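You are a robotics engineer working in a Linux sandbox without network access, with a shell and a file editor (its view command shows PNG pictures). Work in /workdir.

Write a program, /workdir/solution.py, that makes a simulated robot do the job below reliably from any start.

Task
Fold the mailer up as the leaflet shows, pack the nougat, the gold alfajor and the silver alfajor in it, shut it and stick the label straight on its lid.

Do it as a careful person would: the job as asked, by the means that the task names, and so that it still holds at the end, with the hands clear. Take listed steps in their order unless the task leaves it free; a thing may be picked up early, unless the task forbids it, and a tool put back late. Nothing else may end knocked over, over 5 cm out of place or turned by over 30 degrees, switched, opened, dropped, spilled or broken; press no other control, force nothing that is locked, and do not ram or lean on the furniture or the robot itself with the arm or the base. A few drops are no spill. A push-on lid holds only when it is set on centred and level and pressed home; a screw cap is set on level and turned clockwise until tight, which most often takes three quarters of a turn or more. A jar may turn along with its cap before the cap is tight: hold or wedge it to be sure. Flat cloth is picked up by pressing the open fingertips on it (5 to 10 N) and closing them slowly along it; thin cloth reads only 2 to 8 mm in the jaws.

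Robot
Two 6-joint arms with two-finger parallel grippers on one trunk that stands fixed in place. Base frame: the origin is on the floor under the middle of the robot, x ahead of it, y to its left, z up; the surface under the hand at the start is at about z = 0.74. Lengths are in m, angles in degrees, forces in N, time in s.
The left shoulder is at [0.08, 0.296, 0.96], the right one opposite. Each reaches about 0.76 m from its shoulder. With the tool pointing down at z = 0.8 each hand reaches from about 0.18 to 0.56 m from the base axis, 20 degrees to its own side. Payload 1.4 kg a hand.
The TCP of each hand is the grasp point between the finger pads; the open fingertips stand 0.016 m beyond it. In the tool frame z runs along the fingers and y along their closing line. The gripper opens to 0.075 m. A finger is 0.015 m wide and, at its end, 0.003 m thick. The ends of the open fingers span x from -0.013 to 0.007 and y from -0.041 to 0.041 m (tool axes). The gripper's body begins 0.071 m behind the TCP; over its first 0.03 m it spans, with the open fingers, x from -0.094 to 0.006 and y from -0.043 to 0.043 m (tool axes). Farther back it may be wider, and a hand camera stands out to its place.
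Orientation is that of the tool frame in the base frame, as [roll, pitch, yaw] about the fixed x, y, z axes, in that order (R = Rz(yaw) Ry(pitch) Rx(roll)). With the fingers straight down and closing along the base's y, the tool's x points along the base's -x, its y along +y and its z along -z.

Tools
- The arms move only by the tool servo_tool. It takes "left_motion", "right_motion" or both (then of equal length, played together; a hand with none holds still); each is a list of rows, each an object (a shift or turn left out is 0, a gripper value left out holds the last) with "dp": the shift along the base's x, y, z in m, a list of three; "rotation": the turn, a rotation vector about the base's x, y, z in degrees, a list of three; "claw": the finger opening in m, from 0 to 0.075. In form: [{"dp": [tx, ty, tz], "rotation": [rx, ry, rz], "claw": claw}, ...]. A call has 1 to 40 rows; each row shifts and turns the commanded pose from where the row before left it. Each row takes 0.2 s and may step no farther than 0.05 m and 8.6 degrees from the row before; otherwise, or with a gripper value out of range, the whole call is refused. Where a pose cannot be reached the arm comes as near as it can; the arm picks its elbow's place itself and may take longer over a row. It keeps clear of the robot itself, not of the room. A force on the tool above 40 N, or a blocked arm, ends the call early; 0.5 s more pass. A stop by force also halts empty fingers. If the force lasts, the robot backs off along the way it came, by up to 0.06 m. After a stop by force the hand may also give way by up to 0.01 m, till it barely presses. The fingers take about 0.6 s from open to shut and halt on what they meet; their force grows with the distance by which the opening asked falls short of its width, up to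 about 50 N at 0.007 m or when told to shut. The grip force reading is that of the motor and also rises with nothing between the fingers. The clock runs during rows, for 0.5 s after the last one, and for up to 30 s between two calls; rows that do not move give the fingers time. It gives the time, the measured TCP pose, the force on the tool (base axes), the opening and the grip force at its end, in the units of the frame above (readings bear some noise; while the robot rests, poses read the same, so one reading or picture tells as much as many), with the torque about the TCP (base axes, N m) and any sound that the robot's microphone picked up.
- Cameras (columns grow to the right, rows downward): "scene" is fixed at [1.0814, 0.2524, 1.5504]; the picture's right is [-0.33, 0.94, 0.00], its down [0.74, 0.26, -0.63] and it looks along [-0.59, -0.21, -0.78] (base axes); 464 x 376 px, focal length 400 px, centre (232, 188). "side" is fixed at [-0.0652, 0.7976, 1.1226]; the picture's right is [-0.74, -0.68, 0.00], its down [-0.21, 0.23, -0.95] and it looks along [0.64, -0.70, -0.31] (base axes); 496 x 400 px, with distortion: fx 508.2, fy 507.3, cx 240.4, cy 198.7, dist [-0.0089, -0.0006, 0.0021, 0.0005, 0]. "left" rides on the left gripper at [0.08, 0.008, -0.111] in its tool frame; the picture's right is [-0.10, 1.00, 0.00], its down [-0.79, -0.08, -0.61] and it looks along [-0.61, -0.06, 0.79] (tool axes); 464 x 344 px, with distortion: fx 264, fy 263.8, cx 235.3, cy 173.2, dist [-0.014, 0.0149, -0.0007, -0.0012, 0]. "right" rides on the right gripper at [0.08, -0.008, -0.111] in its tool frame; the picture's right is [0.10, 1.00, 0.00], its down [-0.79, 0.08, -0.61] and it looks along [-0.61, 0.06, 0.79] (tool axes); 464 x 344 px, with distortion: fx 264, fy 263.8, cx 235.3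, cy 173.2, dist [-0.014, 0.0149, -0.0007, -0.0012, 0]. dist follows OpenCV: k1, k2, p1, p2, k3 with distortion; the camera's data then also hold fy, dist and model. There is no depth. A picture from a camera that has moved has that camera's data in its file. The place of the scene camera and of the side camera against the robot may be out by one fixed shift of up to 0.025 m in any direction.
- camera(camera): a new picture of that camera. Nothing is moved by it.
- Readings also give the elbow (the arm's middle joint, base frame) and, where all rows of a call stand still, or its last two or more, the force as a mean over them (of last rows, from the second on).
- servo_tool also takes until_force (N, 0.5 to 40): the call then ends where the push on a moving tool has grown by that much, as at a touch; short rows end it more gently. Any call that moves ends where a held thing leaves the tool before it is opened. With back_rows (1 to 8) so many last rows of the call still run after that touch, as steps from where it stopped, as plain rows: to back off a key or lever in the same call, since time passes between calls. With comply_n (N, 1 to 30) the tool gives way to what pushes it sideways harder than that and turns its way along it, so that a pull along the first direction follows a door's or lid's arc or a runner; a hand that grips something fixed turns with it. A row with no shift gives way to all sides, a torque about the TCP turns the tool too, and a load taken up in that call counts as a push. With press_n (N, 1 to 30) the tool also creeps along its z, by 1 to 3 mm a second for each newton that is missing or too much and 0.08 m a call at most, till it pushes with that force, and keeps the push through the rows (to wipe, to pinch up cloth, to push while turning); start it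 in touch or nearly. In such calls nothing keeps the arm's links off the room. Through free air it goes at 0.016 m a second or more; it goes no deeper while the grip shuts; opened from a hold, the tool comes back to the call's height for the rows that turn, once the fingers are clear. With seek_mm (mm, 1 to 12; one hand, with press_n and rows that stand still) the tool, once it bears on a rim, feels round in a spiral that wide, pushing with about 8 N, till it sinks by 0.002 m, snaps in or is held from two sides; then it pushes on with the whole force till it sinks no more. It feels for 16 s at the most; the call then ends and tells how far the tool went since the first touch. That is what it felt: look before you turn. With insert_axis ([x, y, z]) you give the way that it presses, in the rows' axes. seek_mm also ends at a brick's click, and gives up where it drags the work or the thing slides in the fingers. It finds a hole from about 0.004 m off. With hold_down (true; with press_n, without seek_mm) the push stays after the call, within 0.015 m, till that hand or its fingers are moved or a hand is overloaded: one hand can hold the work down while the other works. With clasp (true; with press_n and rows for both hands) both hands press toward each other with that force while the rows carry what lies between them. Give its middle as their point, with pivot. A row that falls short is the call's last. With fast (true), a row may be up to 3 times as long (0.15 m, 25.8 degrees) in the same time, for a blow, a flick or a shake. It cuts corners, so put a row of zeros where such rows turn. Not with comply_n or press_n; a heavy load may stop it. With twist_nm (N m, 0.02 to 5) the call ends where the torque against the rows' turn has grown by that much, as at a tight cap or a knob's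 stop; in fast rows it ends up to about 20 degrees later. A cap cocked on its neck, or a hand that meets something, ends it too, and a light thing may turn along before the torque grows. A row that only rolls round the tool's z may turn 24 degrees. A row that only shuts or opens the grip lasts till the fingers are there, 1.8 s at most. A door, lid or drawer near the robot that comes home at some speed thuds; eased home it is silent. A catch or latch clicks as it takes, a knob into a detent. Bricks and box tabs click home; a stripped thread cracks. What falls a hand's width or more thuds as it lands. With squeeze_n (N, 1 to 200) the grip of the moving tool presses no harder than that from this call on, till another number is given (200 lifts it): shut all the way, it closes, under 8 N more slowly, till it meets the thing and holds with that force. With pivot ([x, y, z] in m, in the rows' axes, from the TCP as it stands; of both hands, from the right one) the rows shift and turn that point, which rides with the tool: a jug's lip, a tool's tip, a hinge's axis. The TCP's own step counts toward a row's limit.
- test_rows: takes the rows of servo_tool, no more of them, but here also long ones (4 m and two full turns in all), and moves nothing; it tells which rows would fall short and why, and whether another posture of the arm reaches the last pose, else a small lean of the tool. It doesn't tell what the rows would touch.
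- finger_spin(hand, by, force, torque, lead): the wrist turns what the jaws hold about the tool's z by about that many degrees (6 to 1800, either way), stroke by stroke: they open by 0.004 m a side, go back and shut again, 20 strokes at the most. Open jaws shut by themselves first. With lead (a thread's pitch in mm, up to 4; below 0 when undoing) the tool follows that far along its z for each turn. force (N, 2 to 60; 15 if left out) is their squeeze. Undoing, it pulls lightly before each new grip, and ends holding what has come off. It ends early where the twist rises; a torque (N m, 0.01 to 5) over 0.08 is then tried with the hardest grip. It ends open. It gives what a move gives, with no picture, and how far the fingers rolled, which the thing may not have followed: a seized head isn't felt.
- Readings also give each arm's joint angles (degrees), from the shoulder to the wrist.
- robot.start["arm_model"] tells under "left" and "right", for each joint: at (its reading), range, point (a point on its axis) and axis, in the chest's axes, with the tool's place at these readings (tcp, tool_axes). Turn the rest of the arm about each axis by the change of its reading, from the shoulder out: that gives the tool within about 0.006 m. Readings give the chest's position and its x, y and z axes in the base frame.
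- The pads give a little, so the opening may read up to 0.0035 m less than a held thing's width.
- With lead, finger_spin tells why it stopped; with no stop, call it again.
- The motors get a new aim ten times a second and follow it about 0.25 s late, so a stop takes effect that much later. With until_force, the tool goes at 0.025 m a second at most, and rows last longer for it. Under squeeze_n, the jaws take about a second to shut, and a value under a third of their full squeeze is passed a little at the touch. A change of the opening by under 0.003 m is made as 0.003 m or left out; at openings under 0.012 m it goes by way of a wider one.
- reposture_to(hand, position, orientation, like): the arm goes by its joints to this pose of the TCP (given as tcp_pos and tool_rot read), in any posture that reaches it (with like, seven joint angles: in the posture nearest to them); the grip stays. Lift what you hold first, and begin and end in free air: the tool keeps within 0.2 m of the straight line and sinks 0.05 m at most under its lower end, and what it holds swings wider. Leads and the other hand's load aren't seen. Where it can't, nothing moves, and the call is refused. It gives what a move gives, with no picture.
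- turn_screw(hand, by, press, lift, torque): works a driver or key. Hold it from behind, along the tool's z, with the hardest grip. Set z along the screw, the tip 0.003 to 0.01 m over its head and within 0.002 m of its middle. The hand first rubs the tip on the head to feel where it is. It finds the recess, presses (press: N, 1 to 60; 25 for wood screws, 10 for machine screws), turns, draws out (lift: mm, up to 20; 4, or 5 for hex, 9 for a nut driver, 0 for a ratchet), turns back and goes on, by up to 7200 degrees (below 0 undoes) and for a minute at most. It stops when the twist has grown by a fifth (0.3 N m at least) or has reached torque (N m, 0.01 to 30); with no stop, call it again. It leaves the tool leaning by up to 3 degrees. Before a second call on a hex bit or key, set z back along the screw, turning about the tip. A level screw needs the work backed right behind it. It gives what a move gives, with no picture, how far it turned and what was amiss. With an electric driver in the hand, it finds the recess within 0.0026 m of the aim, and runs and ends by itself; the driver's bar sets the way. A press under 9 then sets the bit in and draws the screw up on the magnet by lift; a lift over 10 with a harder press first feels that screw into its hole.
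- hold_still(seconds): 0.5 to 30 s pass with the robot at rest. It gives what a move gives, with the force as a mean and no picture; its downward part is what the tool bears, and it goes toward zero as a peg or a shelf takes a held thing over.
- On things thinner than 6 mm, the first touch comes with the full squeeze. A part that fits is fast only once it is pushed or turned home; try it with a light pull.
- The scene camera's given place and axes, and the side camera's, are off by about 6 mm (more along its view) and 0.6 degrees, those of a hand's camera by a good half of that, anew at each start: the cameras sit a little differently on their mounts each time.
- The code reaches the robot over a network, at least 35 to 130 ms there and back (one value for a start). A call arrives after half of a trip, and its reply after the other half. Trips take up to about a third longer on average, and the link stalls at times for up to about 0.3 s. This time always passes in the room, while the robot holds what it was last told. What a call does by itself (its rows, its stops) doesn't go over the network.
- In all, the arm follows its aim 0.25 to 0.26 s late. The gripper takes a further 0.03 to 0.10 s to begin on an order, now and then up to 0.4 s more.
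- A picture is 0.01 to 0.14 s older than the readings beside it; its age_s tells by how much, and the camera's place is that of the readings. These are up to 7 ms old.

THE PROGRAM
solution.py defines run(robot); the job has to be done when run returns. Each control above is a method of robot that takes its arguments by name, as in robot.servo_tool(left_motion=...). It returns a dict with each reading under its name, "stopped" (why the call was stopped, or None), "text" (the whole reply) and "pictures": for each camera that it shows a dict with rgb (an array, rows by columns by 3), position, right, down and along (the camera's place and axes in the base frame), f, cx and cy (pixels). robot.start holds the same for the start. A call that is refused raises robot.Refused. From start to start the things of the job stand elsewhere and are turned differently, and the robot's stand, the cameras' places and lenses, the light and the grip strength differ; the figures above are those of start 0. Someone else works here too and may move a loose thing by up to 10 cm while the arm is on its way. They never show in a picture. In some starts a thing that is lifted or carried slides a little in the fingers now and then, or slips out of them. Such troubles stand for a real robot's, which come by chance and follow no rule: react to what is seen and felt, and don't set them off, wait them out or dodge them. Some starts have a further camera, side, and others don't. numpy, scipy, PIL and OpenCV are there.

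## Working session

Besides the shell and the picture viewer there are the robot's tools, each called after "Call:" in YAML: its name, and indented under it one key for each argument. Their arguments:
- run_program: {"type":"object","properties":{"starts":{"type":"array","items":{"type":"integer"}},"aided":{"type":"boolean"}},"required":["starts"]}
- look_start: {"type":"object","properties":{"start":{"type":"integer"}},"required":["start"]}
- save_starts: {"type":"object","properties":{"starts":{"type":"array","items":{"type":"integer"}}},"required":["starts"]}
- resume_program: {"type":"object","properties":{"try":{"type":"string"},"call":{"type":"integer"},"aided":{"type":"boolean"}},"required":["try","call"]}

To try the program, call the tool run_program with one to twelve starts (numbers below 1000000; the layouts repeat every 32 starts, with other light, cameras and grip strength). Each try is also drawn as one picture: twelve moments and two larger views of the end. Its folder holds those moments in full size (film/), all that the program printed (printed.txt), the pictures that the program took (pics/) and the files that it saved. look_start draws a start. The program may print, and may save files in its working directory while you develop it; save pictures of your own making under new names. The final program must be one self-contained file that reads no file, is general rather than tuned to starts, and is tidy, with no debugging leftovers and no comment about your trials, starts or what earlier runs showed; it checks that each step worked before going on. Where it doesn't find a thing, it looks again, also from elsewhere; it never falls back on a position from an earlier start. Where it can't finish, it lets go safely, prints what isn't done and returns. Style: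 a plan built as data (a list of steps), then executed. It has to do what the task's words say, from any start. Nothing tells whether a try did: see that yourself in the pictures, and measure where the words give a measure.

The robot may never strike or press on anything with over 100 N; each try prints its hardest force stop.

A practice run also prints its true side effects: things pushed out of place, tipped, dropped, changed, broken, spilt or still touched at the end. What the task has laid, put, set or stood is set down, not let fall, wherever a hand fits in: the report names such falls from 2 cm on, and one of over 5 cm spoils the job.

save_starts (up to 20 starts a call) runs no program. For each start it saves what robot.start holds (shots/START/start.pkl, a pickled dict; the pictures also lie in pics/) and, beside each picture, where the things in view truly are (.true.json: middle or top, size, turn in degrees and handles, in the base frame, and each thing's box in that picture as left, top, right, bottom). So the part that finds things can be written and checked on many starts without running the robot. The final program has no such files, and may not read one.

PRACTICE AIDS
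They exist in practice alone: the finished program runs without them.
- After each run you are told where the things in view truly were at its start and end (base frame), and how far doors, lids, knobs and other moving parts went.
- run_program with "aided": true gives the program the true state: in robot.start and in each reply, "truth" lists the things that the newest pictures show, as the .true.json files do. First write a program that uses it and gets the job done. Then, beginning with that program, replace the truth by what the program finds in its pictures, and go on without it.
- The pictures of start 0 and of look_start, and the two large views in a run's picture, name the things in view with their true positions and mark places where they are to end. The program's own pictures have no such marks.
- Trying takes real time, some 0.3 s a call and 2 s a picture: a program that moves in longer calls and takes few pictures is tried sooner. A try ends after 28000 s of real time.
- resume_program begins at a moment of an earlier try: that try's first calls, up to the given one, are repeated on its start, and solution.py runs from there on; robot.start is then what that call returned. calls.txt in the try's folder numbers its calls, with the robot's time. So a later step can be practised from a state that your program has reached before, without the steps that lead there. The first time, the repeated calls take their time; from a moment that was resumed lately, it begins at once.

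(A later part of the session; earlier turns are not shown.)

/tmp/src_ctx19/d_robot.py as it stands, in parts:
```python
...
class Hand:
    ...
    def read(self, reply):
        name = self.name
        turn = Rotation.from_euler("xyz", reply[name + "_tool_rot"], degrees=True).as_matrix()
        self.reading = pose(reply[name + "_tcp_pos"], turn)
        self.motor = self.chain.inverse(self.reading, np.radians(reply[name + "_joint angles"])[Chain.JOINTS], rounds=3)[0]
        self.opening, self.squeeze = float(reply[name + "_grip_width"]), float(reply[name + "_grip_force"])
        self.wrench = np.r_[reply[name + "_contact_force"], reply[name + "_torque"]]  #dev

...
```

View /workdir/v/a.png

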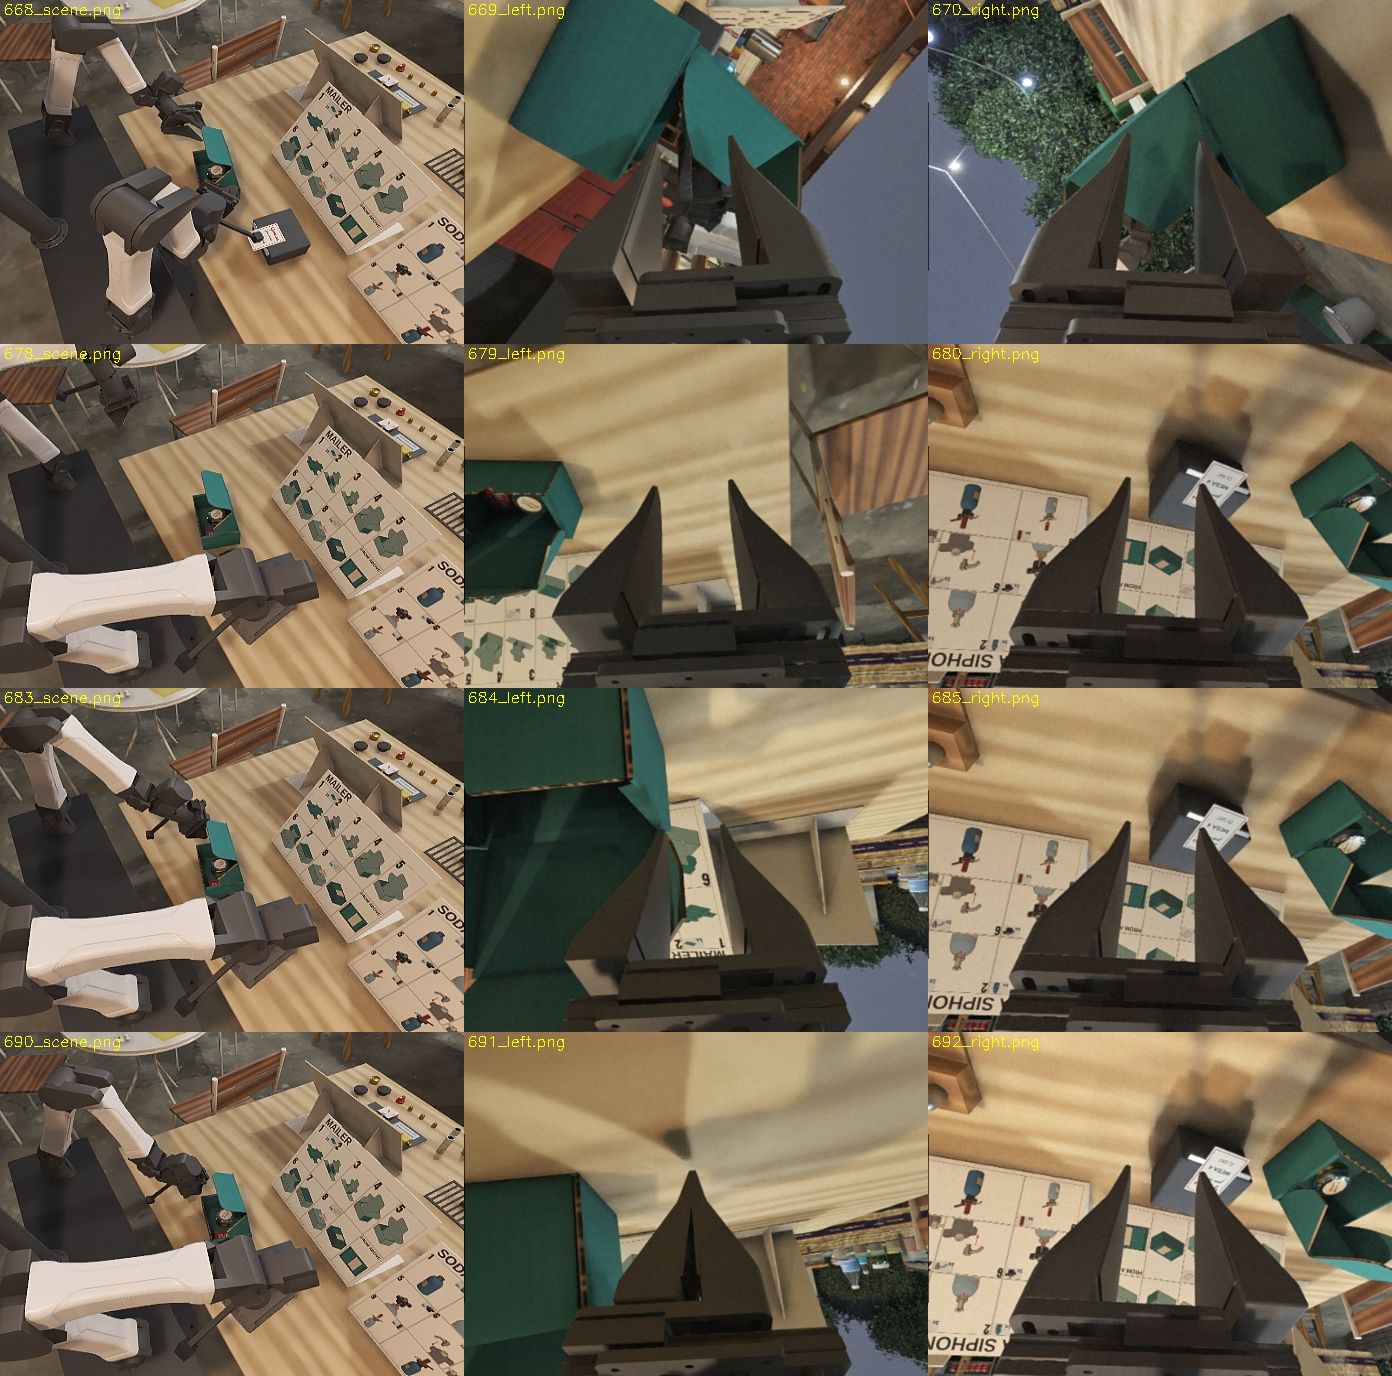

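```bash
cd /workdir; ls runs/081_start1012/film; python3 - <<'E'
import cv2,numpy as np
ims=[]
for n in list(range(1012,1020))+[1021,1022,1023]:
    im=cv2.imread(f'runs/081_start{n}/film.png')
    a=im[600:1000,70:570]
    a=a[80:340,100:440]
    a=cv2.resize(a,None,fx=1.35,fy=1.35); cv2.putText(a,str(n),(3,16),0,0.6,(0,255,255),2); ims.append(a)
ims.append(ims[0]*0)
cv2.imwrite('v/a.png',np.vstack([np.hstack(ims[i:i+3]) for i in range(0,12,3)]))
E
```

```text
00_0s.png
01_196s.png
02_434s.png
03_588s.png
04_784s.png
05_856s.png
06_999s.png
07_1077s.png
08_1154s.png
09_1223s.png
10_1276s.png
11_1349s.png
```

View /workdir/v/a.png

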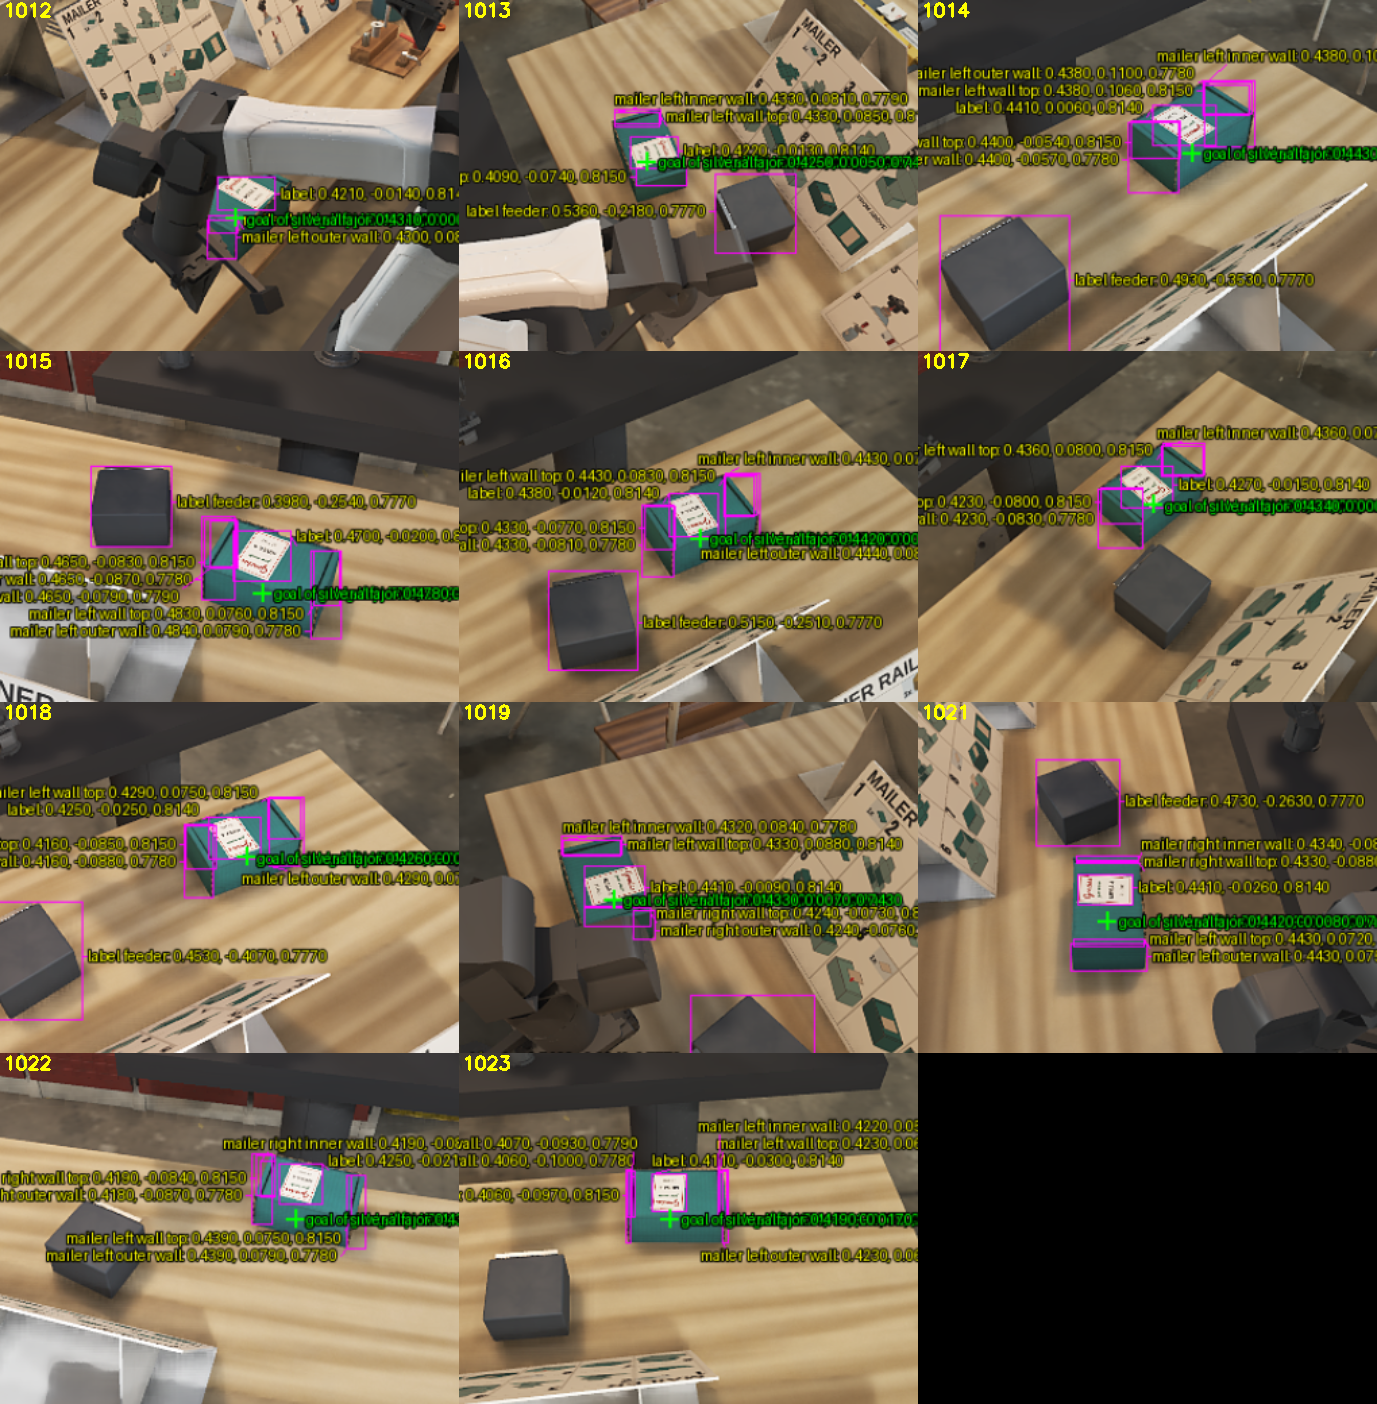

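```bash
cd /workdir; cp -r src /tmp/src_ctx20; cat go.sh final.sh; ./go.sh 99; grep -h "  keep " runs/07[5-9]*/log.txt | awk '{print $(NF-1)}' | python3 -c "
import sys,numpy as np
v=np.array([float(x) for x in sys.stdin]); print(len(v), np.percentile(v,[0,1,5,25,50,75,95,99,100]))"; sed -n 160,252p src/j_shut.py
```

```text
#!/bin/bash
# go.sh UNTIL [RUN STATE] : build the driver
cd /workdir
if [ -z "$2" ]; then echo "FROM=None; UNTIL=$1" > /tmp/cfg.py; else echo "FROM=('$2','$3'); UNTIL=$1" > /tmp/cfg.py; grep -H "== saved $3 " runs/$2_start*/log.txt; fi
echo "$EXTRA" >> /tmp/cfg.py
./build.sh exp/steps.py /tmp/cfg.py exp/drive.py
#!/bin/bash
# final.sh : the program without development lines
cd /workdir; cat src/*.py | grep -v '#dev$' | python3 -c "
import sys,re
s=sys.stdin.read(); s=re.sub(r'\n{4,}','\n\n\n',s); sys.stdout.write(s)" > solution.py
python3 - <<'PY'
import ast,builtins,re
s=open('/workdir/solution.py').read(); t=ast.parse(s)
names=[n for n in ast.walk(t) if isinstance(n,ast.Name)]
stored={n.id for n in names if not isinstance(n.ctx,ast.Load)}|{a.arg for n in ast.walk(t) if isinstance(n,ast.arguments) for a in n.args+n.kwonlyargs+[x for x in (n.vararg,n.kwarg) if x]}
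defs={n.name for n in ast.walk(t) if isinstance(n,(ast.FunctionDef,ast.ClassDef))}
imps={(a.asname or a.name) for n in ast.walk(t) if isinstance(n,(ast.Import,ast.ImportFrom)) for a in n.names}
exc={n.name for n in ast.walk(t) if isinstance(n,ast.ExceptHandler)}
loaded={n.id for n in names if isinstance(n.ctx,ast.Load)}; attrs={n.attr for n in ast.walk(t) if isinstance(n,ast.Attribute) and isinstance(n.ctx,ast.Load)}
print('undefined',loaded-stored-defs-imps-exc-set(dir(builtins)))
print('unused',sorted((defs|imps|stored)-loaded-attrs-{'run','__init__','__getitem__','_'}))
print('unread attrs',sorted({n.attr for n in ast.walk(t) if isinstance(n,ast.Attribute) and isinstance(n.ctx,ast.Store)}-attrs))
for f in ast.walk(t):
    if isinstance(f,ast.FunctionDef):
        st={n.id for n in ast.walk(f) if isinstance(n,ast.Name) and isinstance(n.ctx,ast.Store)}; ld={n.id for n in ast.walk(f) if isinstance(n,ast.Name) and isinstance(n.ctx,ast.Load)}
        if st-ld-{'_'}: print('local unused',f.name,st-ld-{'_'})
print(len(s.split('\n')),'lines', 'dev' in re.findall(r'#(\w+)',s))
PY


class Tuck(Action):
    """One hand bears down on a side wall with one finger and rolls over it, so that its other finger sets the lid's angle.
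    A finger of the other hand sweeps the flap's edge inward and dips in behind the front wall as a shoehorn."""

    tries, OPENING, SPAN, PRESS = 1, 0.04, 0.072, 12.0
    # Phase, lid, flap and the push on the lid; the shoehorn's place before and above the front wall's top, its tilt and its push.
    COURSE = [("hold", 51, 45, 1.2, 0.062, 0.030, -3, 0.0), ("sweep", 51, 45, 1.2, 0.045, 0.030, -3, 0.0), ("sweep", 49, 66, 1.8, 0.035, 0.020, 0, 2.4),
              ("sweep", 45, 85, 2.0, 0.020, 0.012, 2, 3.4), ("sweep", 42, 100, 2.0, 0.005, 0.008, 4, 3.7), ("sweep", 42, 117, 2.0, -0.015, 0.008, 8, 3.9),
              ("dip", 46, 114, 2.5, -0.015, -0.014, 14, 2.6), ("enter", 58, 112, 4.5, -0.014, -0.013, 24, 2.4), ("enter", 68, 112, 4.5, -0.014, -0.011, 28, 2.2),
              ("out", 68, 104, 4.5, -0.006, 0.004, 28, 0.0), ("out", 68, 100, 4.5, 0.025, 0.035, 28, 0.0)]

    def done(self, job):
        return job.mailer["lid"] > 78

    def ways(self, job):
        return [(hand, job.other(hand)) for hand in job.rig.hands.values()]

    def ranges(self, job, guide, holder):
        return {"v": sorted(holder.side * v for v in (0.0, 0.03, 0.032)), "lean": (0, 10, 35), "pitch": (2, 5, 25), "heading": (0, 28)}

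    def script(self, job, p, guide, holder):
        mailer, side = job.mailer, holder.side
        frame = mailer.frame[:3, :3]
        foot, slant = vec(0.007, side * (self.SPAN / 2 + 0.0015), TIP), np.sin(np.radians(p["heading"]))
        ahead = 0.036 - 0.05 * slant
        horn = np.stack(np.broadcast_arrays(np.clip(p["lean"] * 0.002, -0.007, 0.007), guide.side * (self.OPENING / 2 + 0.003), TIP), -1)

        def hold(lid, push=0.0, press=self.PRESS):
            slope = 1 / math.tan(math.radians(lid))
            rise = (ahead * slope + CARD / 2 * (math.hypot(1, slope) - 1)) / (self.SPAN + 0.003)
            roll = np.minimum(np.degrees(np.arctan(slant * slope) + np.arcsin(np.minimum(rise / np.hypot(1, slant * slope), 1))), 53)
            point = apply(mailer.frame, vec(HALF_DEPTH, side * 0.077, HEIGHT + CARD / 2) - scaled(ahead, EX))
            tool = tool_at(point, frame @ rot(EZ, -side * p["heading"]) @ rot(EX, -side * roll) @ facing(0, p["pitch"]), foot)
            force = push * frame @ rot(EY, -lid) @ -EX - press * EZ
            return Stop(tool, self.SPAN, force, ("all",), foot * (1, 1 - 2 * push / (push + press + 1e-9), 1))

        def lead(out, up, tilt, push):
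            point = apply(mailer.frame, np.stack(np.broadcast_arrays(-HALF_DEPTH - out, p["v"], HEIGHT + up), -1))
            tool = tool_at(point, frame @ rot(EY, -tilt) @ facing(-90 * guide.side, p["lean"]), horn)
            return Stop(tool, self.OPENING, push * frame @ rot(EY, 9 - tilt) @ EX, ("lid", "flap", "front"))

        course = [Moment(phase, mailer.folded({"lid": lid, "flap": flap}), {guide: lead(*rest), holder: hold(lid, push)}) for phase, lid, flap, push, *rest in self.COURSE]
        light, shut = hold(mailer["lid"] - 3, 0, 0), mailer.folded({"lid": 90, "flap": 90})
        return [Moment("start", mailer, {guide: course[0].stops[guide].but(-frame[:, 0] * 0.01), holder: light.but(EZ * 0.035)}),
                Moment("near", mailer, {holder: light.but(EZ * 0.006)}), Moment("hold", mailer, {holder: light}), Moment("hold", mailer, {holder: hold(mailer["lid"] - 3)}),
                *course, Moment("shut", shut.folded({"lid": 80}), {holder: hold(80, 5, 8)}), Moment("shut", shut, {holder: hold(90, 9, 5)}),
                Moment("leave", shut, {holder: hold(90, 0, 0)}), Moment("leave", shut, {holder: hold(90, 0, 0).but(EZ * 0.06)})]

    def run(self, job, script, guide, holder):
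        rig = job.rig
        job.play(script, "near", 0.06)
        rig.settle([holder], 0.001, 3)
        job.play(script, "hold", 0.04)
        for moment in script:
            if moment.phase == "sweep":
                self.check_hold(job, script, holder)
                rig.move(moment.stops, 0.03)
                show_move(job, "sweep", [guide, holder])  #dev
        self.check_hold(job, script, holder)
        for further in (0, 0.006, 0.012):
            inward = job.mailer.frame[:3, 0] * further
            rig.move({guide: stop_of(script, "sweep", guide).but(inward)}, 0.03)
            rig.settle([guide], 0.002, 2)
            show_move(job, "settled", [guide, holder])  #dev
            rig.move({guide: stop_of(script, "dip", guide).but(inward)}, 0.02)
            show_move(job, "dipped", [guide, holder])  #dev
            if guide.tool()[2, 3] < guide.goal[2, 3] + 0.011:
                break
        job.play(script, "enter", 0.04)
        job.play(script, "out", 0.05)
        self.check_hold(job, script, holder)
        job.mailer = job.mailer.folded({"lid": 68, "flap": 100})
        job.look({"lid": range(40, 80, 8), "flap": range(40, 110, 10)}, shift=0.01, turn=3)
        if job.mailer["flap"] > 85 and job.mailer["lid"] > 58:
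            job.play(script, "shut", 0.04)
            rig.wait(LONG_DWELL)
            show_move(job, "dwell", [holder])  #dev
            job.play(script, "leave", 0.06)
            job.mailer = job.mailer.folded({"lid": 90, "flap": 90})
        else:
            rig.move({holder: [holder.held().but(force=NO_FORCE), script[0].stops[holder]]}, 0.08)
        look_at_lid(job)

    def check_hold(self, job, script, holder):
        """If the finger has slipped off the side wall, both hands back away."""
        if holder.tool()[2, 3] < holder.goal[2, 3] - 0.02:
            job.rig.move({holder: Stop(holder.tool()).but(job.mailer.frame[:3, 1] * holder.side * 0.02)}, 0.06)
            job.rig.move(script[0].stops, 0.06)
            job.park()
            look_at_lid(job)
            raise Unfinished("a finger slips off the side wall")Traceback (most recent call last):
  File "<string>", line 3, in <module>
    v=np.array([float(x) for x in sys.stdin]); print(len(v), np.percentile(v,[0,1,5,25,50,75,95,99,100]))
                ~~~~~^^^
ValueError: could not convert string to float: '0.741]\n'
```

Call:
run_program:
  starts: [1020]
  aided: true

```text
start 1020: the program ran to its end; ended at 1342 s after 714 calls; force stops 3, the hardest at 40 N; side effects: none; picture: runs/082_start1020/film.png
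truly, at the start (base frame, m): mailer middle [0.431, 0.168, 0.741], turned -85.0 degrees; nougat middle [0.769, 0.27, 0.748], turned -37.0 degrees; mailer inside top [0.435, 0.168, 0.743], turned -85.0 degrees; gold alfajor middle [0.335, -0.093, 0.749], turned -82.0 degrees; silver alfajor middle [0.504, -0.117, 0.749], turned 147.0 degrees; label middle [0.414, -0.252, 0.815], turned -100.0 degrees; mailer front wall middle [0.341, 0.16, 0.741], turned to -0.0 degrees (shut 90.0, open 0.0); mailer left front ear middle [0.333, 0.264, 0.741], turned to -0.0 degrees (shut 90.0, open 0.0); mailer left outer wall middle [0.42, 0.288, 0.741], turned to -0.0 degrees (shut 90.0, open 0.0); mailer right front ear middle [0.352, 0.056, 0.741], turned to -0.0 degrees (shut 90.0, open 0.0); mailer left wall top middle [0.416, 0.327, 0.741], turned to 0.0 degrees (shut 90.0, open 0.0); mailer back wall middle [0.521, 0.176, 0.741], turned to -0.0 degrees (shut 90.0, open 0.0); mailer right outer wall middle [0.442, 0.049, 0.741], turned to -0.0 degrees (shut 90.0, open 0.0); mailer left back ear middle [0.51, 0.28, 0.741], turned to 0.0 degrees (shut 90.0, open 0.0); mailer left inner wall middle [0.413, 0.366, 0.741], turned to 0.0 degrees (shut 90.0, open 0.0); steel spout middle [0.291, -0.625, 0.764], turned -90.0 degrees
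truly, at the end (base frame, m): mailer middle [0.43, -0.012, 0.741], turned -95.0 degrees; nougat middle [0.428, -0.055, 0.751], turned -9.0 degrees; mailer inside top [0.434, -0.012, 0.743], turned -95.0 degrees; gold alfajor middle [0.438, 0.008, 0.752], turned -139.0 degrees; silver alfajor middle [0.438, 0.007, 0.77], turned 35.0 degrees; label middle [0.434, -0.029, 0.814], turned -94.0 degrees; label feeder middle [0.453, -0.258, 0.777], turned -100.0 degrees; soda charger middle [0.4, -0.605, 0.78], turned -90.0 degrees; mailer right wall top middle [0.423, -0.092, 0.815], turned to 86.9 degrees (shut 90.0, open 0.0); mailer right front ear middle [0.393, -0.089, 0.777], turned to 89.5 degrees (shut 90.0, open 0.0); mailer left wall top middle [0.437, 0.068, 0.815], turned to 89.0 degrees (shut 90.0, open 0.0); mailer right outer wall middle [0.423, -0.095, 0.778], turned to 89.6 degrees (shut 90.0, open 0.0); mailer left front ear middle [0.407, 0.071, 0.777], turned to 89.5 degrees (shut 90.0, open 0.0); mailer right inner wall middle [0.423, -0.088, 0.779], turned to 92.6 degrees (shut 90.0, open 0.0); mailer right lid wing middle [0.426, -0.084, 0.785], turned to 89.2 degrees (shut 90.0, open 0.0); white filler sleeve middle [0.4, -0.66, 0.779], turned -90.0 degrees
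truly, parts that move: mailer front wall turns from 90 (shut) to 0 (open) degrees: -0 at the start, -0 to 138.2 on the way, 89.3 at the end; mailer left front ear turns from 90 (shut) to 0 (open) degrees: -0 at the start, -4.5 to 140.3 on the way, 89.5 at the end; mailer left outer wall turns from 90 (shut) to 0 (open) degrees: -0 at the start, -1.4 to 90.3 on the way, 89.6 at the end; mailer right front ear turns from 90 (shut) to 0 (open) degrees: -0 at the start, -4.6 to 140.3 on the way, 89.5 at the end; mailer left wall top turns from 90 (shut) to 0 (open) degrees: 0 at the start, 0 to 99.3 on the way, 89 at the end; mailer back wall turns from 90 (shut) to 0 (open) degrees: -0 at the start, -0.5 to 91 on the way, 90.9 at the end; mailer right outer wall turns from 90 (shut) to 0 (open) degrees: -0 at the start, -0.4 to 90.4 on the way, 89.6 at the end; mailer left back ear turns from 90 (shut) to 0 (open) degrees: 0 at the start, 0 to 141.7 on the way, 89.5 at the end
UNFINISHED 48 Enter the step Enter did not work
reached 54 sim 1342 real 1626 cpu 105
```

```bash
cd /workdir; cat lg.sh; ./lg.sh 082_start1020 46 49 all | cut -c1-330 | head -150
```

```text
#!/bin/bash
# lg.sh RUN FROMSTEP TOSTEP [all]
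f=/workdir/runs/$1/log.txt
awk -v a=$2 -v b=$3 '/^STEP /{on=($2>=a && $2<=b)} on' $f | grep -v -E "^== saved|^cut short|^left \[|^right \[|^scene \[|^calibration" | { if [ -z "$4" ]; then grep -v -E "^  (down|press|near|opening|leave|ease|up|dwell|around|shut|fold|roll) "; else cat; fi; } | sed -E 's/ hold (u|v|heading|pitch|roll)=[-0-9.e]+//g; s/  look \[[^]]*\]/ L/; s/ cost [0-9.]+//; s/ (f|Lfe|Rfe|Lbe|Rbe) 8[0-5]\/(8[0-5]|\?)//g; s/ (f|Lfe|Rfe|Lbe|Rbe)8[0-5]//g; s/ Rlidw1 / /; s/, 0\.74[12]\]/]/' | cut -c1-180
STEP 46 Wings
PLAN Wings  [] worst 0.44 1 left u=0.191 left aim=114 right u=0.191 right aim=119 call 534
   [535 test_rows] every row is in reach
   [537 test_rows] every row is in reach
 L err -1.8 4.2 -0.8 flap 46/?
  around  l off[-1 -1 1] F[ 0.2 -0.1 -0.1] r off[2 0 1] F[-0.1 0.1 0.1] lid-1 M[0.428, 0.005] -5
  shut    l off[-2 -1 0] F[ 0.1 0. -0. ] r off[ 1 -1 -2] F[-0.2 -0.1 0.3] lid-0 M[0.428, 0.006] -5
  opening [0.0022, 0.0022]
  lid     l off[-5 0 0] F[ 1.4 -0.9 -1.2] r off[-3 -2 -1] F[ 1.6 1.7 -2.5] M[0.426, 0.006] -5
  left    l off[ 1 -3 2] F[-1.2 1. -0.6] r off[ 1 -1 0] F[-1.3 -0.7 -0.1] Llidw112 lid5 Rlidw37 flap46 M[0.433, 0.01] -9
  right   l off[2 3 2] F[-0.6 -0.6 -1.1] r off[3 2 2] F[-0.7 -0.2 -1.6] Llidw54 lid5 Rlidw106 flap46 M[0.435, 0.013] -8
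  ease    l off[-1 -1 1] F[ 2. -0.8 -1.2] r off[ 3 -2 1] F[-2.4 -0.4 1.1] Llidw59 Rlidw60 Rt87 M[0.433, 0.007] -7
  leave   l off[ 0 -1 1] F[-0.8 0.5 0.3] r off[2 2 0] F[-3.5 -1.8 2.3] Llidw59 Rlidw60 Rt87 M[0.433, 0.007] -7
 L err 0.6 3.1 -1.1 lid 7/? flap 47/? Llidw 56/59 Ro 86/90 Rt 87/87 Rlidw 59/60
STEP 47 Move
shift 0.5 0.1 [ 0.42  0.01 -4.  ]
STEP 48 Enter
PLAN Enter  [] worst 0.85 1 left aim=110 right aim=127 call 557
   [558 test_rows] every row is in reach
   [560 test_rows] every row is in reach
 L err -1.1 2.5 -0.0 lid 5/? flap 47/? Llidw 57/59 Rt 87/87 Rlidw 59/60
  near    l off[ 0 0 -1] F[-0.1 0.3 0.3] r off[3 1 1] F[-0.7 -0.7 0.6] Llidw59 lid6 Rlidw60 Rt87 flap46 M[0.433, 0.007] -7
  fold    l off[-4 -4 1] F[ 0.5 -0.6 0.6] r off[-1 3 2] F[ 0.2 1. -0. ] Llidw109 lid6 Rlidw116 Rt87 flap46 M[0.435, 0.007] -6
 L err -1.9 -0.0 -0.3 lid 5/6 flap 47/46 Llidw 108/109 Rt 87/87 Rlidw 106/116
   [570 servo_tool] stopped in row 3 (right hand): the held thing left the tool; the commanded pose is now the measured one
  lower   l off[0 0 0] F[-2.  3.5 3. ] r off[0 0 0] F[-3. -4.2 4.7] Llidw109 lid9 Rlidw118 Rt87 flap45 M[0.434, 0.007] -6
  dwell   l off[0 0 0] F[-2.  3.3 2.9] r off[0 0 0] F[-3. -4.2 4.7] Llidw108 lid9 Rlidw118 Rt87 flap45 M[0.434, 0.007] -6
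  leave   l off[-2 -1 -1] F[-0.5 0.7 0.4] r off[1 0 2] F[ 2.3 1.7 -1.2] Llidw66 Rlidw71 Rt87 M[0.405, 0.012] -18
 L err -1.1 -0.2 -0.6 lid 11/? flap 48/? Llidw 87/66 Rt 87/87 Rlidw 88/71
 L err -1.4 -0.7 -0.6 lid 10/? flap 49/? Llidw 58/66 Rt 86/87 Rlidw 64/71
UNFINISHED 48 the step Enter did not work
STEP 47 Move
   [581 test_rows] every row is in reach
   [583 test_rows] every row is in reach
 L err -0.7 -2.1 -0.4 lid 10/? flap 49/46 Llidw 59/66 Rt 86/87 Rlidw 64/71
shift 9.9 0.1 [ 0.42  0.01 -4.  ]
PLAN Keep  ['left'] worst 1.14 2 u=-0.023 pitch=41.8 call 587
  key around ['left'] [(0.0, 0), (0.0, 0), (1.14, 34)] ['l:left wing']
  key keep ['left'] [(0.0, 0), (0.0, 0), (1.14, 27)] ['l:front']
   [588 test_rows] every row is in reach
 L err -1.8 -6.4 -0.6 lid 7/6 flap 47/46 Lo 85/90 Llidw 60/66 Rt 86/? Rlidw 64/?
  around  l off[6 1 8] F[ 1.7 -0.8 -3.9] Llidw65 lid9 M[0.409, 0.011] -21
  keep    l off[4 0 5] F[ 0.3 -1.1 -12.2] Llidw65 lid8 M[0.409, 0.007] -19
  keep 0.0095 19.6
shift 10.2 0.1 [ 0.42  0.01 -4.  ]
 L err -2.3 -7.1 0.4 lid 6/8 flap 47/? Lo 84/90 Llidw 60/63 Rt 86/? Rlidw 64/?
shift 0.7 0.1 [ 0.42  0.01 -4.  ]
  release l off[-2 2 -2] F[-0.6 0.2 0.2] Llidw59 lid6 flap45 M[0.43, -0.005] -7
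 L err -0.3 -2.9 -0.0 lid 6/6 flap 49/45 Llidw 60/59 Rt 86/? Rlidw 64/?
shift 0.5 0.1 [ 0.42  0.01 -4.  ]
STEP 48 Enter
PLAN Enter  [] worst 0.84 1 left aim=110 right aim=127 call 605
   [606 test_rows] every row is in reach
   [608 test_rows] every row is in reach
 L err -2.0 0.1 1.0 lid 5/? flap 48/? Llidw 60/59 Rt 85/87 Rlidw 63/71
  near    l off[ 0 0 -1] F[ 0.  0. -0.2] r off[ 0 -1 1] F[-0.2 0.5 -0.8] Llidw59 lid6 Rlidw71 Rt87 flap45 M[0.43, -0.005] -7
  fold    l off[-7 -3 1] F[ 0.7 -1.1 -0.3] r off[-2 3 3] F[ 0.3 1.2 -0.4] Llidw108 lid6 Rlidw113 Rt87 flap45 M[0.431, -0.006] -6
 L err -0.1 -0.1 -0.6 lid 4/6 flap 48/45 Llidw 107/108 Rt 85/87 Rlidw 106/113
  lower   l off[-2 -3 2] F[-0.4 -0.8 -0.6] r off[-3 5 4] F[ 2.8 2.9 -2.3] Llidw112 lid52 Rlidw128 Rt87 flap36 M[0.43, -0.006] -5
  dwell   l off[-3 -3 1] F[-1.2 -0.2 -0.6] r off[-4 5 3] F[ 0.8 1.2 -1.7] Llidw112 lid53 Rlidw128 Rt87 flap36 M[0.43, -0.006] -5
  leave   l off[-2 -1 0] F[0.2 0.3 0.3] r off[2 0 1] F[ 1.8 1.1 -1.1] Llidw88 Rlidw88 Rt87 M[0.43, -0.012] -5
 L err -0.8 -0.0 1.0 lid 33/? flap 44/? Llidw 87/88 Rt 85/87 Ri 92/92 Rlidw 88/88
STEP 49 Tuck
PLAN Tuck  ['left', 'right'] worst 0.66 2 v=-0.0163 lean=29.2 pitch=5.03 heading=28 call 623
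   [624 test_rows] every row is in reach
   [626 test_rows] every row is in reach
 L err -1.7 0.3 0.6 lid 33/33 flap 46/46 Llidw 87/? Rt 85/87 Ri 92/92 Rlidw 87/88
  near    r off[-1 0 -2] F[ 0.1 -0.2 -0.2] lid33 Rlidw88 Rt87 flap46 M[0.43, -0.012] -5
  hold    r off[ 2 -3 -4] F[ -1.3  1.2 -11.9] l off[-2 0 1] F[ 0.2 -0.4 -1.1] lid47 Rlidw88 Rt87 flap46 M[0.43, -0.012] -5
  sweep   l off[-6 1 0] F[ 0.6 -0. -0.5] r off[ 2 -3 -4] F[ -1.5  1.2 -11.7] lid47 Rlidw88 Rt87 flap48 M[0.43, -0.012] -5
  sweep   l off[-4 1 -1] F[ 2.9 -0.2 -0.1] r off[ 3 -3 -5] F[ -1.2  1.1 -11.8] lid44 Rlidw89 Rt87 flap67 M[0.43, -0.012] -4
  sweep   l off[2 1 0] F[ 3. -0.4 -0.4] r off[ 3 -3 -5] F[ -1.5  1. -12.3] lid40 Rlidw88 Rt87 flap89 M[0.43, -0.012] -4
  sweep   l off[3 1 1] F[ 3. -0.4 -0.5] r off[ 3 -3 -5] F[ -1.3  1. -11.9] lid37 Rlidw88 Rt87 flap104 M[0.43, -0.012] -5
  sweep   l off[-5 2 -5] F[4.3 0.3 1.1] r off[ 3 -3 -4] F[ -1.7  1. -12.2] lid37 Rlidw88 Rt87 flap114 M[0.43, -0.012] -5
  settled l off[-5 1 -4] F[ 1.7 -0.2 1.5] r off[ 3 -3 -4] F[ -1.8  1. -12.3] lid37 Rlidw88 Rt87 flap115 M[0.43, -0.012] -5
  dipped  l off[12 -1 7] F[ 1.1 -0.2 -0.3] r off[ 2 -3 -4] F[ -1.7  1. -12.1] lid39 Rlidw88 Rt87 flap129 M[0.43, -0.012] -5
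  enter   l off[ 0 3 -1] F[ 2.4 -0.6 0.4] r off[ 0 -4 -4] F[ -2.1  1.3 -15.4] lid65 Rlidw89 Rt87 flap118 M[0.43, -0.012] -5
  out     l off[0 1 1] F[ 0.3 -0.4 -1.1] r off[ 1 -3 -4] F[ -1.8  1.2 -14.3] lid66 Rlidw89 Rt87 flap106 M[0.43, -0.012] -5
 L err -4.5 0.5 1.2 lid 67/66 flap 103/106 Llidw 87/? Rt 85/87 Ri 92/92 Rlidw 86/89
  shut    r off[ 1 -3 -4] F[ 0.4  0.5 -12.1] lid91 Rlidw89 Rt87 flap89 M[0.43, -0.012] -5
  dwell   r off[ 1 -4 -4] F[ 0.4  0.8 -11.9] lid92 Rlidw89 Rt87 flap88 M[0.43, -0.012] -5
  leave   r off[ 1 -1 -2] F[-0.3 -0.2 0. ] lid92 Rlidw89 Rt87 flap88 M[0.43, -0.012] -5
 L err -1.8 -1.3 0.4 lid 95/92 Llidw 87/? Rt 85/87 Ri 92/92 Rlidw 86/89
```

```bash
cd /workdir; python3 - <<'E'
import glob,re,collections
c=collections.Counter(); ex=collections.defaultdict(list)
for f in sorted(glob.glob('runs/0[67][0-9]_*/log.txt')+glob.glob('runs/08*/log.txt')):
    step='?'; L=open(f).read().split('\n')
    for i,l in enumerate(L):
        if l.startswith('STEP '): step=l.split()[2]
        if 'stopped in' in l and '[' in l[:6]:
            kind=re.sub(r'.*stopped in row \d+( of \d+)? ?','',l); kind=re.sub(r'[-0-9.]+','#',kind)[:70]
            nxt=next((x.split()[0] for x in L[i+1:i+8] if x.startswith('  ') and not x.startswith('   ')),'?')
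            c[step,nxt,kind]+=1; ex[step,nxt,kind].append(f.split('/')[1])
for k,v in sorted(c.items()): print(v,k,ex[k][-2:])
E
grep -h "^  keep [0-9]" runs/07[0-9]*/log.txt runs/08*/log.txt | awk '{print $2}' | python3 -c "
import sys,numpy as np
v=np.array([float(x) for x in sys.stdin]); print(len(v), np.percentile(v,[0,1,5,25,50,75,95,99,100]), np.sort(v)[:8], np.sort(v)[-8:])"; grep -n "def relocated" -A28 src/c_vision.py; grep -n "class Fit" -A110 src/c_vision.py
```

```text
2 ('Carry', 'around', '(left hand): the force on the tool passed its limit at # N (the readin') ['075_start203', '078_start259']
1 ('Carry', 'keep', '(left hand): the arm was blocked; the commanded pose is now the measur') ['078_start258']
1 ('Carry', 'look', '(left hand): the force on the tool passed its limit at # N (the readin') ['078_start259']
1 ('Carry', 'relocating', '(right hand): the held thing left the tool; the commanded pose is now ') ['073_start183']
1 ('Drag', 'drag', '(left hand): the force on the tool passed its limit at # N (the readin') ['076_start222']
1 ('Drag', 'press', '(left hand): the arm was blocked (hand on something outside); the comm') ['078_start264']
1 ('Drag', 'press', '(left hand): the force on the tool passed its limit at # N (the readin') ['082_start1020']
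1 ('Drag', 'seek', '(left hand): the arm was blocked; the commanded pose is now the measur') ['078_start256']
2 ('Enter', 'lower', '(right hand): the held thing left the tool; the commanded pose is now ') ['078_start275', '082_start1020']
1 ('Peel', '?', '(left hand): the force on the tool passed its limit at # N (the readin') ['079_start87']
2 ('Peel', 'look', '(left hand): the force on the tool passed its limit at # N (the readin') ['079_start87', '079_start87']
4 ('Pick', 'felt', '(right hand): the force on the tool passed its limit at # N (the readi') ['078_start262', '082_start1020']
3 ('Pick', 'lift', '(right hand): the held thing left the tool; the commanded pose is now ') ['075_start202', '076_start229']
1 ('Pry', 'near', '(left hand): the force on the tool passed its limit at # N (the readin') ['075_start195']
1 ('Pry', 'opening', '(left hand): the force on the tool passed its limit at # N (the readin') ['078_start259']
4 ('Pry', 'opening', '(left hand): the held thing left the tool; the commanded pose is now t') ['075_start198', '076_start229']
1 ('Pry', 'opening', '(right hand): the held thing left the tool; the commanded pose is now ') ['075_start194']
2 ('Pry', 'press', '(left hand): the force on the tool passed its limit at # N (the readin') ['076_start243', '078_start259']
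2 ('Pry', 'roll', '(left hand): the force on the tool passed its limit at # N (the readin') ['076_start198', '078_start277']
9 ('Pry', 'roll', '(left hand): the held thing left the tool; the commanded pose is now t') ['078_start269', '078_start287']
1 ('Put', '?', '(right hand): the held thing left the tool; the commanded pose is now ') ['073_start173']
1 ('Put', 'seek', '(left hand): the held thing left the tool; the commanded pose is now t') ['076_start215']
1 ('Roll', 'lift', '(left hand): the arm was blocked; the commanded pose is now the measur') ['076_start243']
3 ('Roll', 'press', '(left hand): the force on the tool passed its limit at # N (the readin') ['078_start262', '078_start269']
3 ('Roll', 'press', '(right hand): the arm was blocked; the commanded pose is now the measu') ['075_start197', '076_start243']
2 ('Roll', 'press', '(right hand): the force on the tool passed its limit at # N (the readi') ['075_start192', '078_start256']
1 ('Roll', 'relocating', '(right hand): the held thing left the tool; the commanded pose is now ') ['075_start205']
4 ('Roll', 'tip', '(left hand): the arm was blocked; the commanded pose is now the measur') ['076_start243', '078_start256']
1 ('Slide', 'down', '(left hand): the force on the tool passed its limit at # N (the readin') ['075_start202']
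1 ('Smooth', 'dab', '(left hand): the force on the tool passed its limit at # N (the readin') ['082_start1020']
54 [0.0087   0.008753 0.0089   0.009    0.009    0.009175 0.0095   0.009547
 0.0096  ] [0.0087 0.0088 0.0089 0.0089 0.0089 0.0089 0.009  0.009 ] [0.0094 0.0094 0.0095 0.0095 0.0095 0.0095 0.0095 0.0096]
237:def relocated(views, mailer):
238-    """The mailer, moved over the table in ever smaller steps for as long as that makes it match the views better."""
239-    least = mismatch(views, mailer)
240-    for size in [1.0] * 5 + [0.5] * 4 + [0.25] * 4 + [0.12] * 3:
241-        around = [Mailer(nudge(mailer.frame, size * vec(0.04 * x, 0.04 * y, 0, 0, 0, 0.25 * turn)), mailer.angles)
242-                  for x, y, turn in itertools.product((-1, 0, 1), repeat=3) if 0 < abs(x) + abs(y) + abs(turn) < 3]
243-        areas = [mismatch(views, shape) for shape in around]
244-        if min(areas) < least:
245-            least, mailer = min(areas), around[np.argmin(areas)]
246-    return mailer
247-
248-
249-FINGER_CONTOUR = np.array([(0.008, 0.0236, -0.055), (0.0066, 0.007, -0.0112), (0.0067, 0.0022, 0.0146),
250-                           (0.0067, -0.0004, 0.0146), (-0.0068, -0.0003, 0.0146), (-0.056, 0.0018, -0.045)])
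251-
252-
253-def mount_from_fingers(views, nominal, opening):
254-    """The camera's true pose in the tool frame, from where its own fingers show in these views."""
255-    points, tangents = [], []
256-    for s in (1, -1):
257-        corners = FINGER_CONTOUR * (1, s, 1) + (0, s * opening / 2, 0)
258-        for a, b, count in zip(corners, corners[1:], (12, 8, 3, 5, 12)):
259-            points += [a + (b - a) * (k + 0.5) / count for k in range(count)]
260-            tangents += [unit(b - a)] * count
261-    points, tangents = np.array(points), np.array(tangents)
262-    slopes = [[cv2.Sobel(np.log(v.rgb + 8), cv2.CV_32F, *d) for d in ((1, 0), (0, 1))] for v in views]
263-    lens = copy.copy(views[0])
264-    spread = vec(0.0022, 0.0022, 0.004, 0.003, 0.003, 0.003)
265-
149:class Fit:
150-    """Moves a guess of the mailer and the cameras' poses until the outlines agree with the pictures."""
151-
152-    def __init__(self, views, guess, shift=0.0, turn=0.0, slack=None):
153-        self.views, self.guess = views, guess
154-        self.mailer = guess.folded({})
155-        spread = np.zeros(len(NAMES))
156-        for name, degrees in (slack or {}).items():
157-            spread[INDEX[name]] = math.radians(degrees)
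158-        self.spread = np.maximum(np.r_[shift, shift, math.radians(turn), spread[1:]], 1e-6)
159-        self.size = len(self.spread)
160-        self.covariance, self.agreement = None, []
161-
162-    def drift(self):
163-        """How far the estimate has moved from the guess."""
164-        moved = gap(self.guess.frame, self.mailer.frame)
165-        return np.concatenate([moved[[0, 1, 5]], np.radians(self.mailer.angles - self.guess.angles)[1:]]
166-                              + [gap(v.prior, v.pose) for v in self.views])
167-
168-    def step(self, reach):
169-        poses = self.mailer.poses()
170-        total = self.size + 6 * len(self.views)
171-        prior = np.zeros((total, total))
172-        prior[:self.size, :self.size] = np.diag(self.spread ** -2)
173-        pivots = np.einsum("nij,nj->ni", poses[:, :3, :3], CREASE_POINT) + poses[:, :3, 3]
174-        axes = np.einsum("nij,nj->ni", poses[:, :3, :3], CREASE_AXIS)
175-        blocks, misses, weights = [np.zeros((0, total))], [np.zeros(0)], [np.zeros(0)]
176-        self.agreement = []
177-        for k, view in enumerate(self.views):
178-            own = slice(self.size + 6 * k, self.size + 6 * k + 6)
179-            prior[own, own] = np.linalg.inv(view.covariance)
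180-            owner, points, pixels, normals, weight = outline_in(view, poses)
181-            if not len(points):
182-                self.agreement.append((0, 0))
183-                continue
184-            offset, found, seen = find_rims(view, pixels, normals, reach)
185-            close = found & (np.abs(offset) < 1.5)
186-            self.agreement.append((int(close.sum()), int((seen | close).sum())))
187-            owner, points, normals = owner[found], points[found], normals[found]
188-            g = view.steepness(points, normals)
189-            rows = np.zeros((len(g), total))
190-            rows[:, :2] = g[:, :2]
191-            rows[:, 2] = np.cross(points - self.mailer.frame[:3, 3], g)[:, 2]
192-            lever = np.cross(axes[None], points[:, None] - pivots[None])
193-            rows[:, 3:self.size] = ((lever * g[:, None]).sum(2) * CARRIED[owner])[:, 1:]
194-            rows[:, own] = -np.c_[g, np.cross(points - view.pose[:3, 3], g)]
195-            blocks.append(rows)
196-            misses.append(offset[found])
197-            weights.append(weight[found])
198-        rows, miss, weight = np.vstack(blocks), np.concatenate(misses), np.concatenate(weights)
199-        scale, drift, change = max(0.7, reach / 4), self.drift(), np.zeros(total)
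200-        for _ in range(3):
201-            robust = weight / (1 + ((miss - rows @ change) / scale) ** 2) / (2 * scale) ** 2
202-            normal = rows.T @ (rows * robust[:, None]) + prior
203-            change = np.linalg.solve(normal, rows.T @ (robust * miss) - prior @ drift)
204-        self.covariance = np.linalg.inv(normal)
205-        self.mailer.frame = nudge(self.mailer.frame, vec(change[0], change[1], 0, 0, 0, change[2]))
206-        self.mailer.angles[1:] += np.degrees(change[3:self.size])
207-        for k, view in enumerate(self.views):
208-            view.pose = nudge(view.pose, change[self.size + 6 * k:self.size + 6 * k + 6])
209-
210-    def run(self, reach=24):
211-        for r in (40, 40, 32, 24, 24, 16, 16, 12, 8, 8, 5, 5, 3, 3, 3):
212-            if r <= reach:
213-                self.step(r)
214-        return self
215-
216-    def share(self):
217-        """How much of the outline that should show is where it should be."""
218-        agreeing, expected = np.sum(self.agreement, 0)
219-        return agreeing / (expected + 10)
220-
221-
222-def mismatch(views, mailer):
223-    """The area in m2 in which the views and the mailer's shape disagree on whether there is card."""
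224-    area, poses = 0.0, mailer.poses()
225-    for view in views:
226-        drawn = np.zeros((view.height, view.width), np.uint8)
227-        for panel, outline in zip(poses, OUTLINES):
228-            pixels, depth = view.project(apply(panel, outline))
229-            if depth.min() > 0.02:
230-                cv2.fillPoly(drawn, [np.round(pixels * 4).astype(np.int32)], 1, shift=2)
231-        teal, seen = view.teal, view.hidden == 0
232-        wrong = (seen & (drawn > 0) & (teal < 0.15)).sum() + (seen & (drawn == 0) & (teal > 0.6)).sum()
233-        area += wrong * (np.linalg.norm(view.pose[:3, 3] - mailer.frame[:3, 3]) / view.focal[0]) ** 2
234-    return area
235-
236-
237-def relocated(views, mailer):
238-    """The mailer, moved over the table in ever smaller steps for as long as that makes it match the views better."""
239-    least = mismatch(views, mailer)
240-    for size in [1.0] * 5 + [0.5] * 4 + [0.25] * 4 + [0.12] * 3:
241-        around = [Mailer(nudge(mailer.frame, size * vec(0.04 * x, 0.04 * y, 0, 0, 0, 0.25 * turn)), mailer.angles)
242-                  for x, y, turn in itertools.product((-1, 0, 1), repeat=3) if 0 < abs(x) + abs(y) + abs(turn) < 3]
243-        areas = [mismatch(views, shape) for shape in around]
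244-        if min(areas) < least:
245-            least, mailer = min(areas), around[np.argmin(areas)]
246-    return mailer
247-
248-
249-FINGER_CONTOUR = np.array([(0.008, 0.0236, -0.055), (0.0066, 0.007, -0.0112), (0.0067, 0.0022, 0.0146),
250-                           (0.0067, -0.0004, 0.0146), (-0.0068, -0.0003, 0.0146), (-0.056, 0.0018, -0.045)])
251-
252-
253-def mount_from_fingers(views, nominal, opening):
254-    """The camera's true pose in the tool frame, from where its own fingers show in these views."""
255-    points, tangents = [], []
256-    for s in (1, -1):
257-        corners = FINGER_CONTOUR * (1, s, 1) + (0, s * opening / 2, 0)
258-        for a, b, count in zip(corners, corners[1:], (12, 8, 3, 5, 12)):
259-            points += [a + (b - a) * (k + 0.5) / count for k in range(count)]
```

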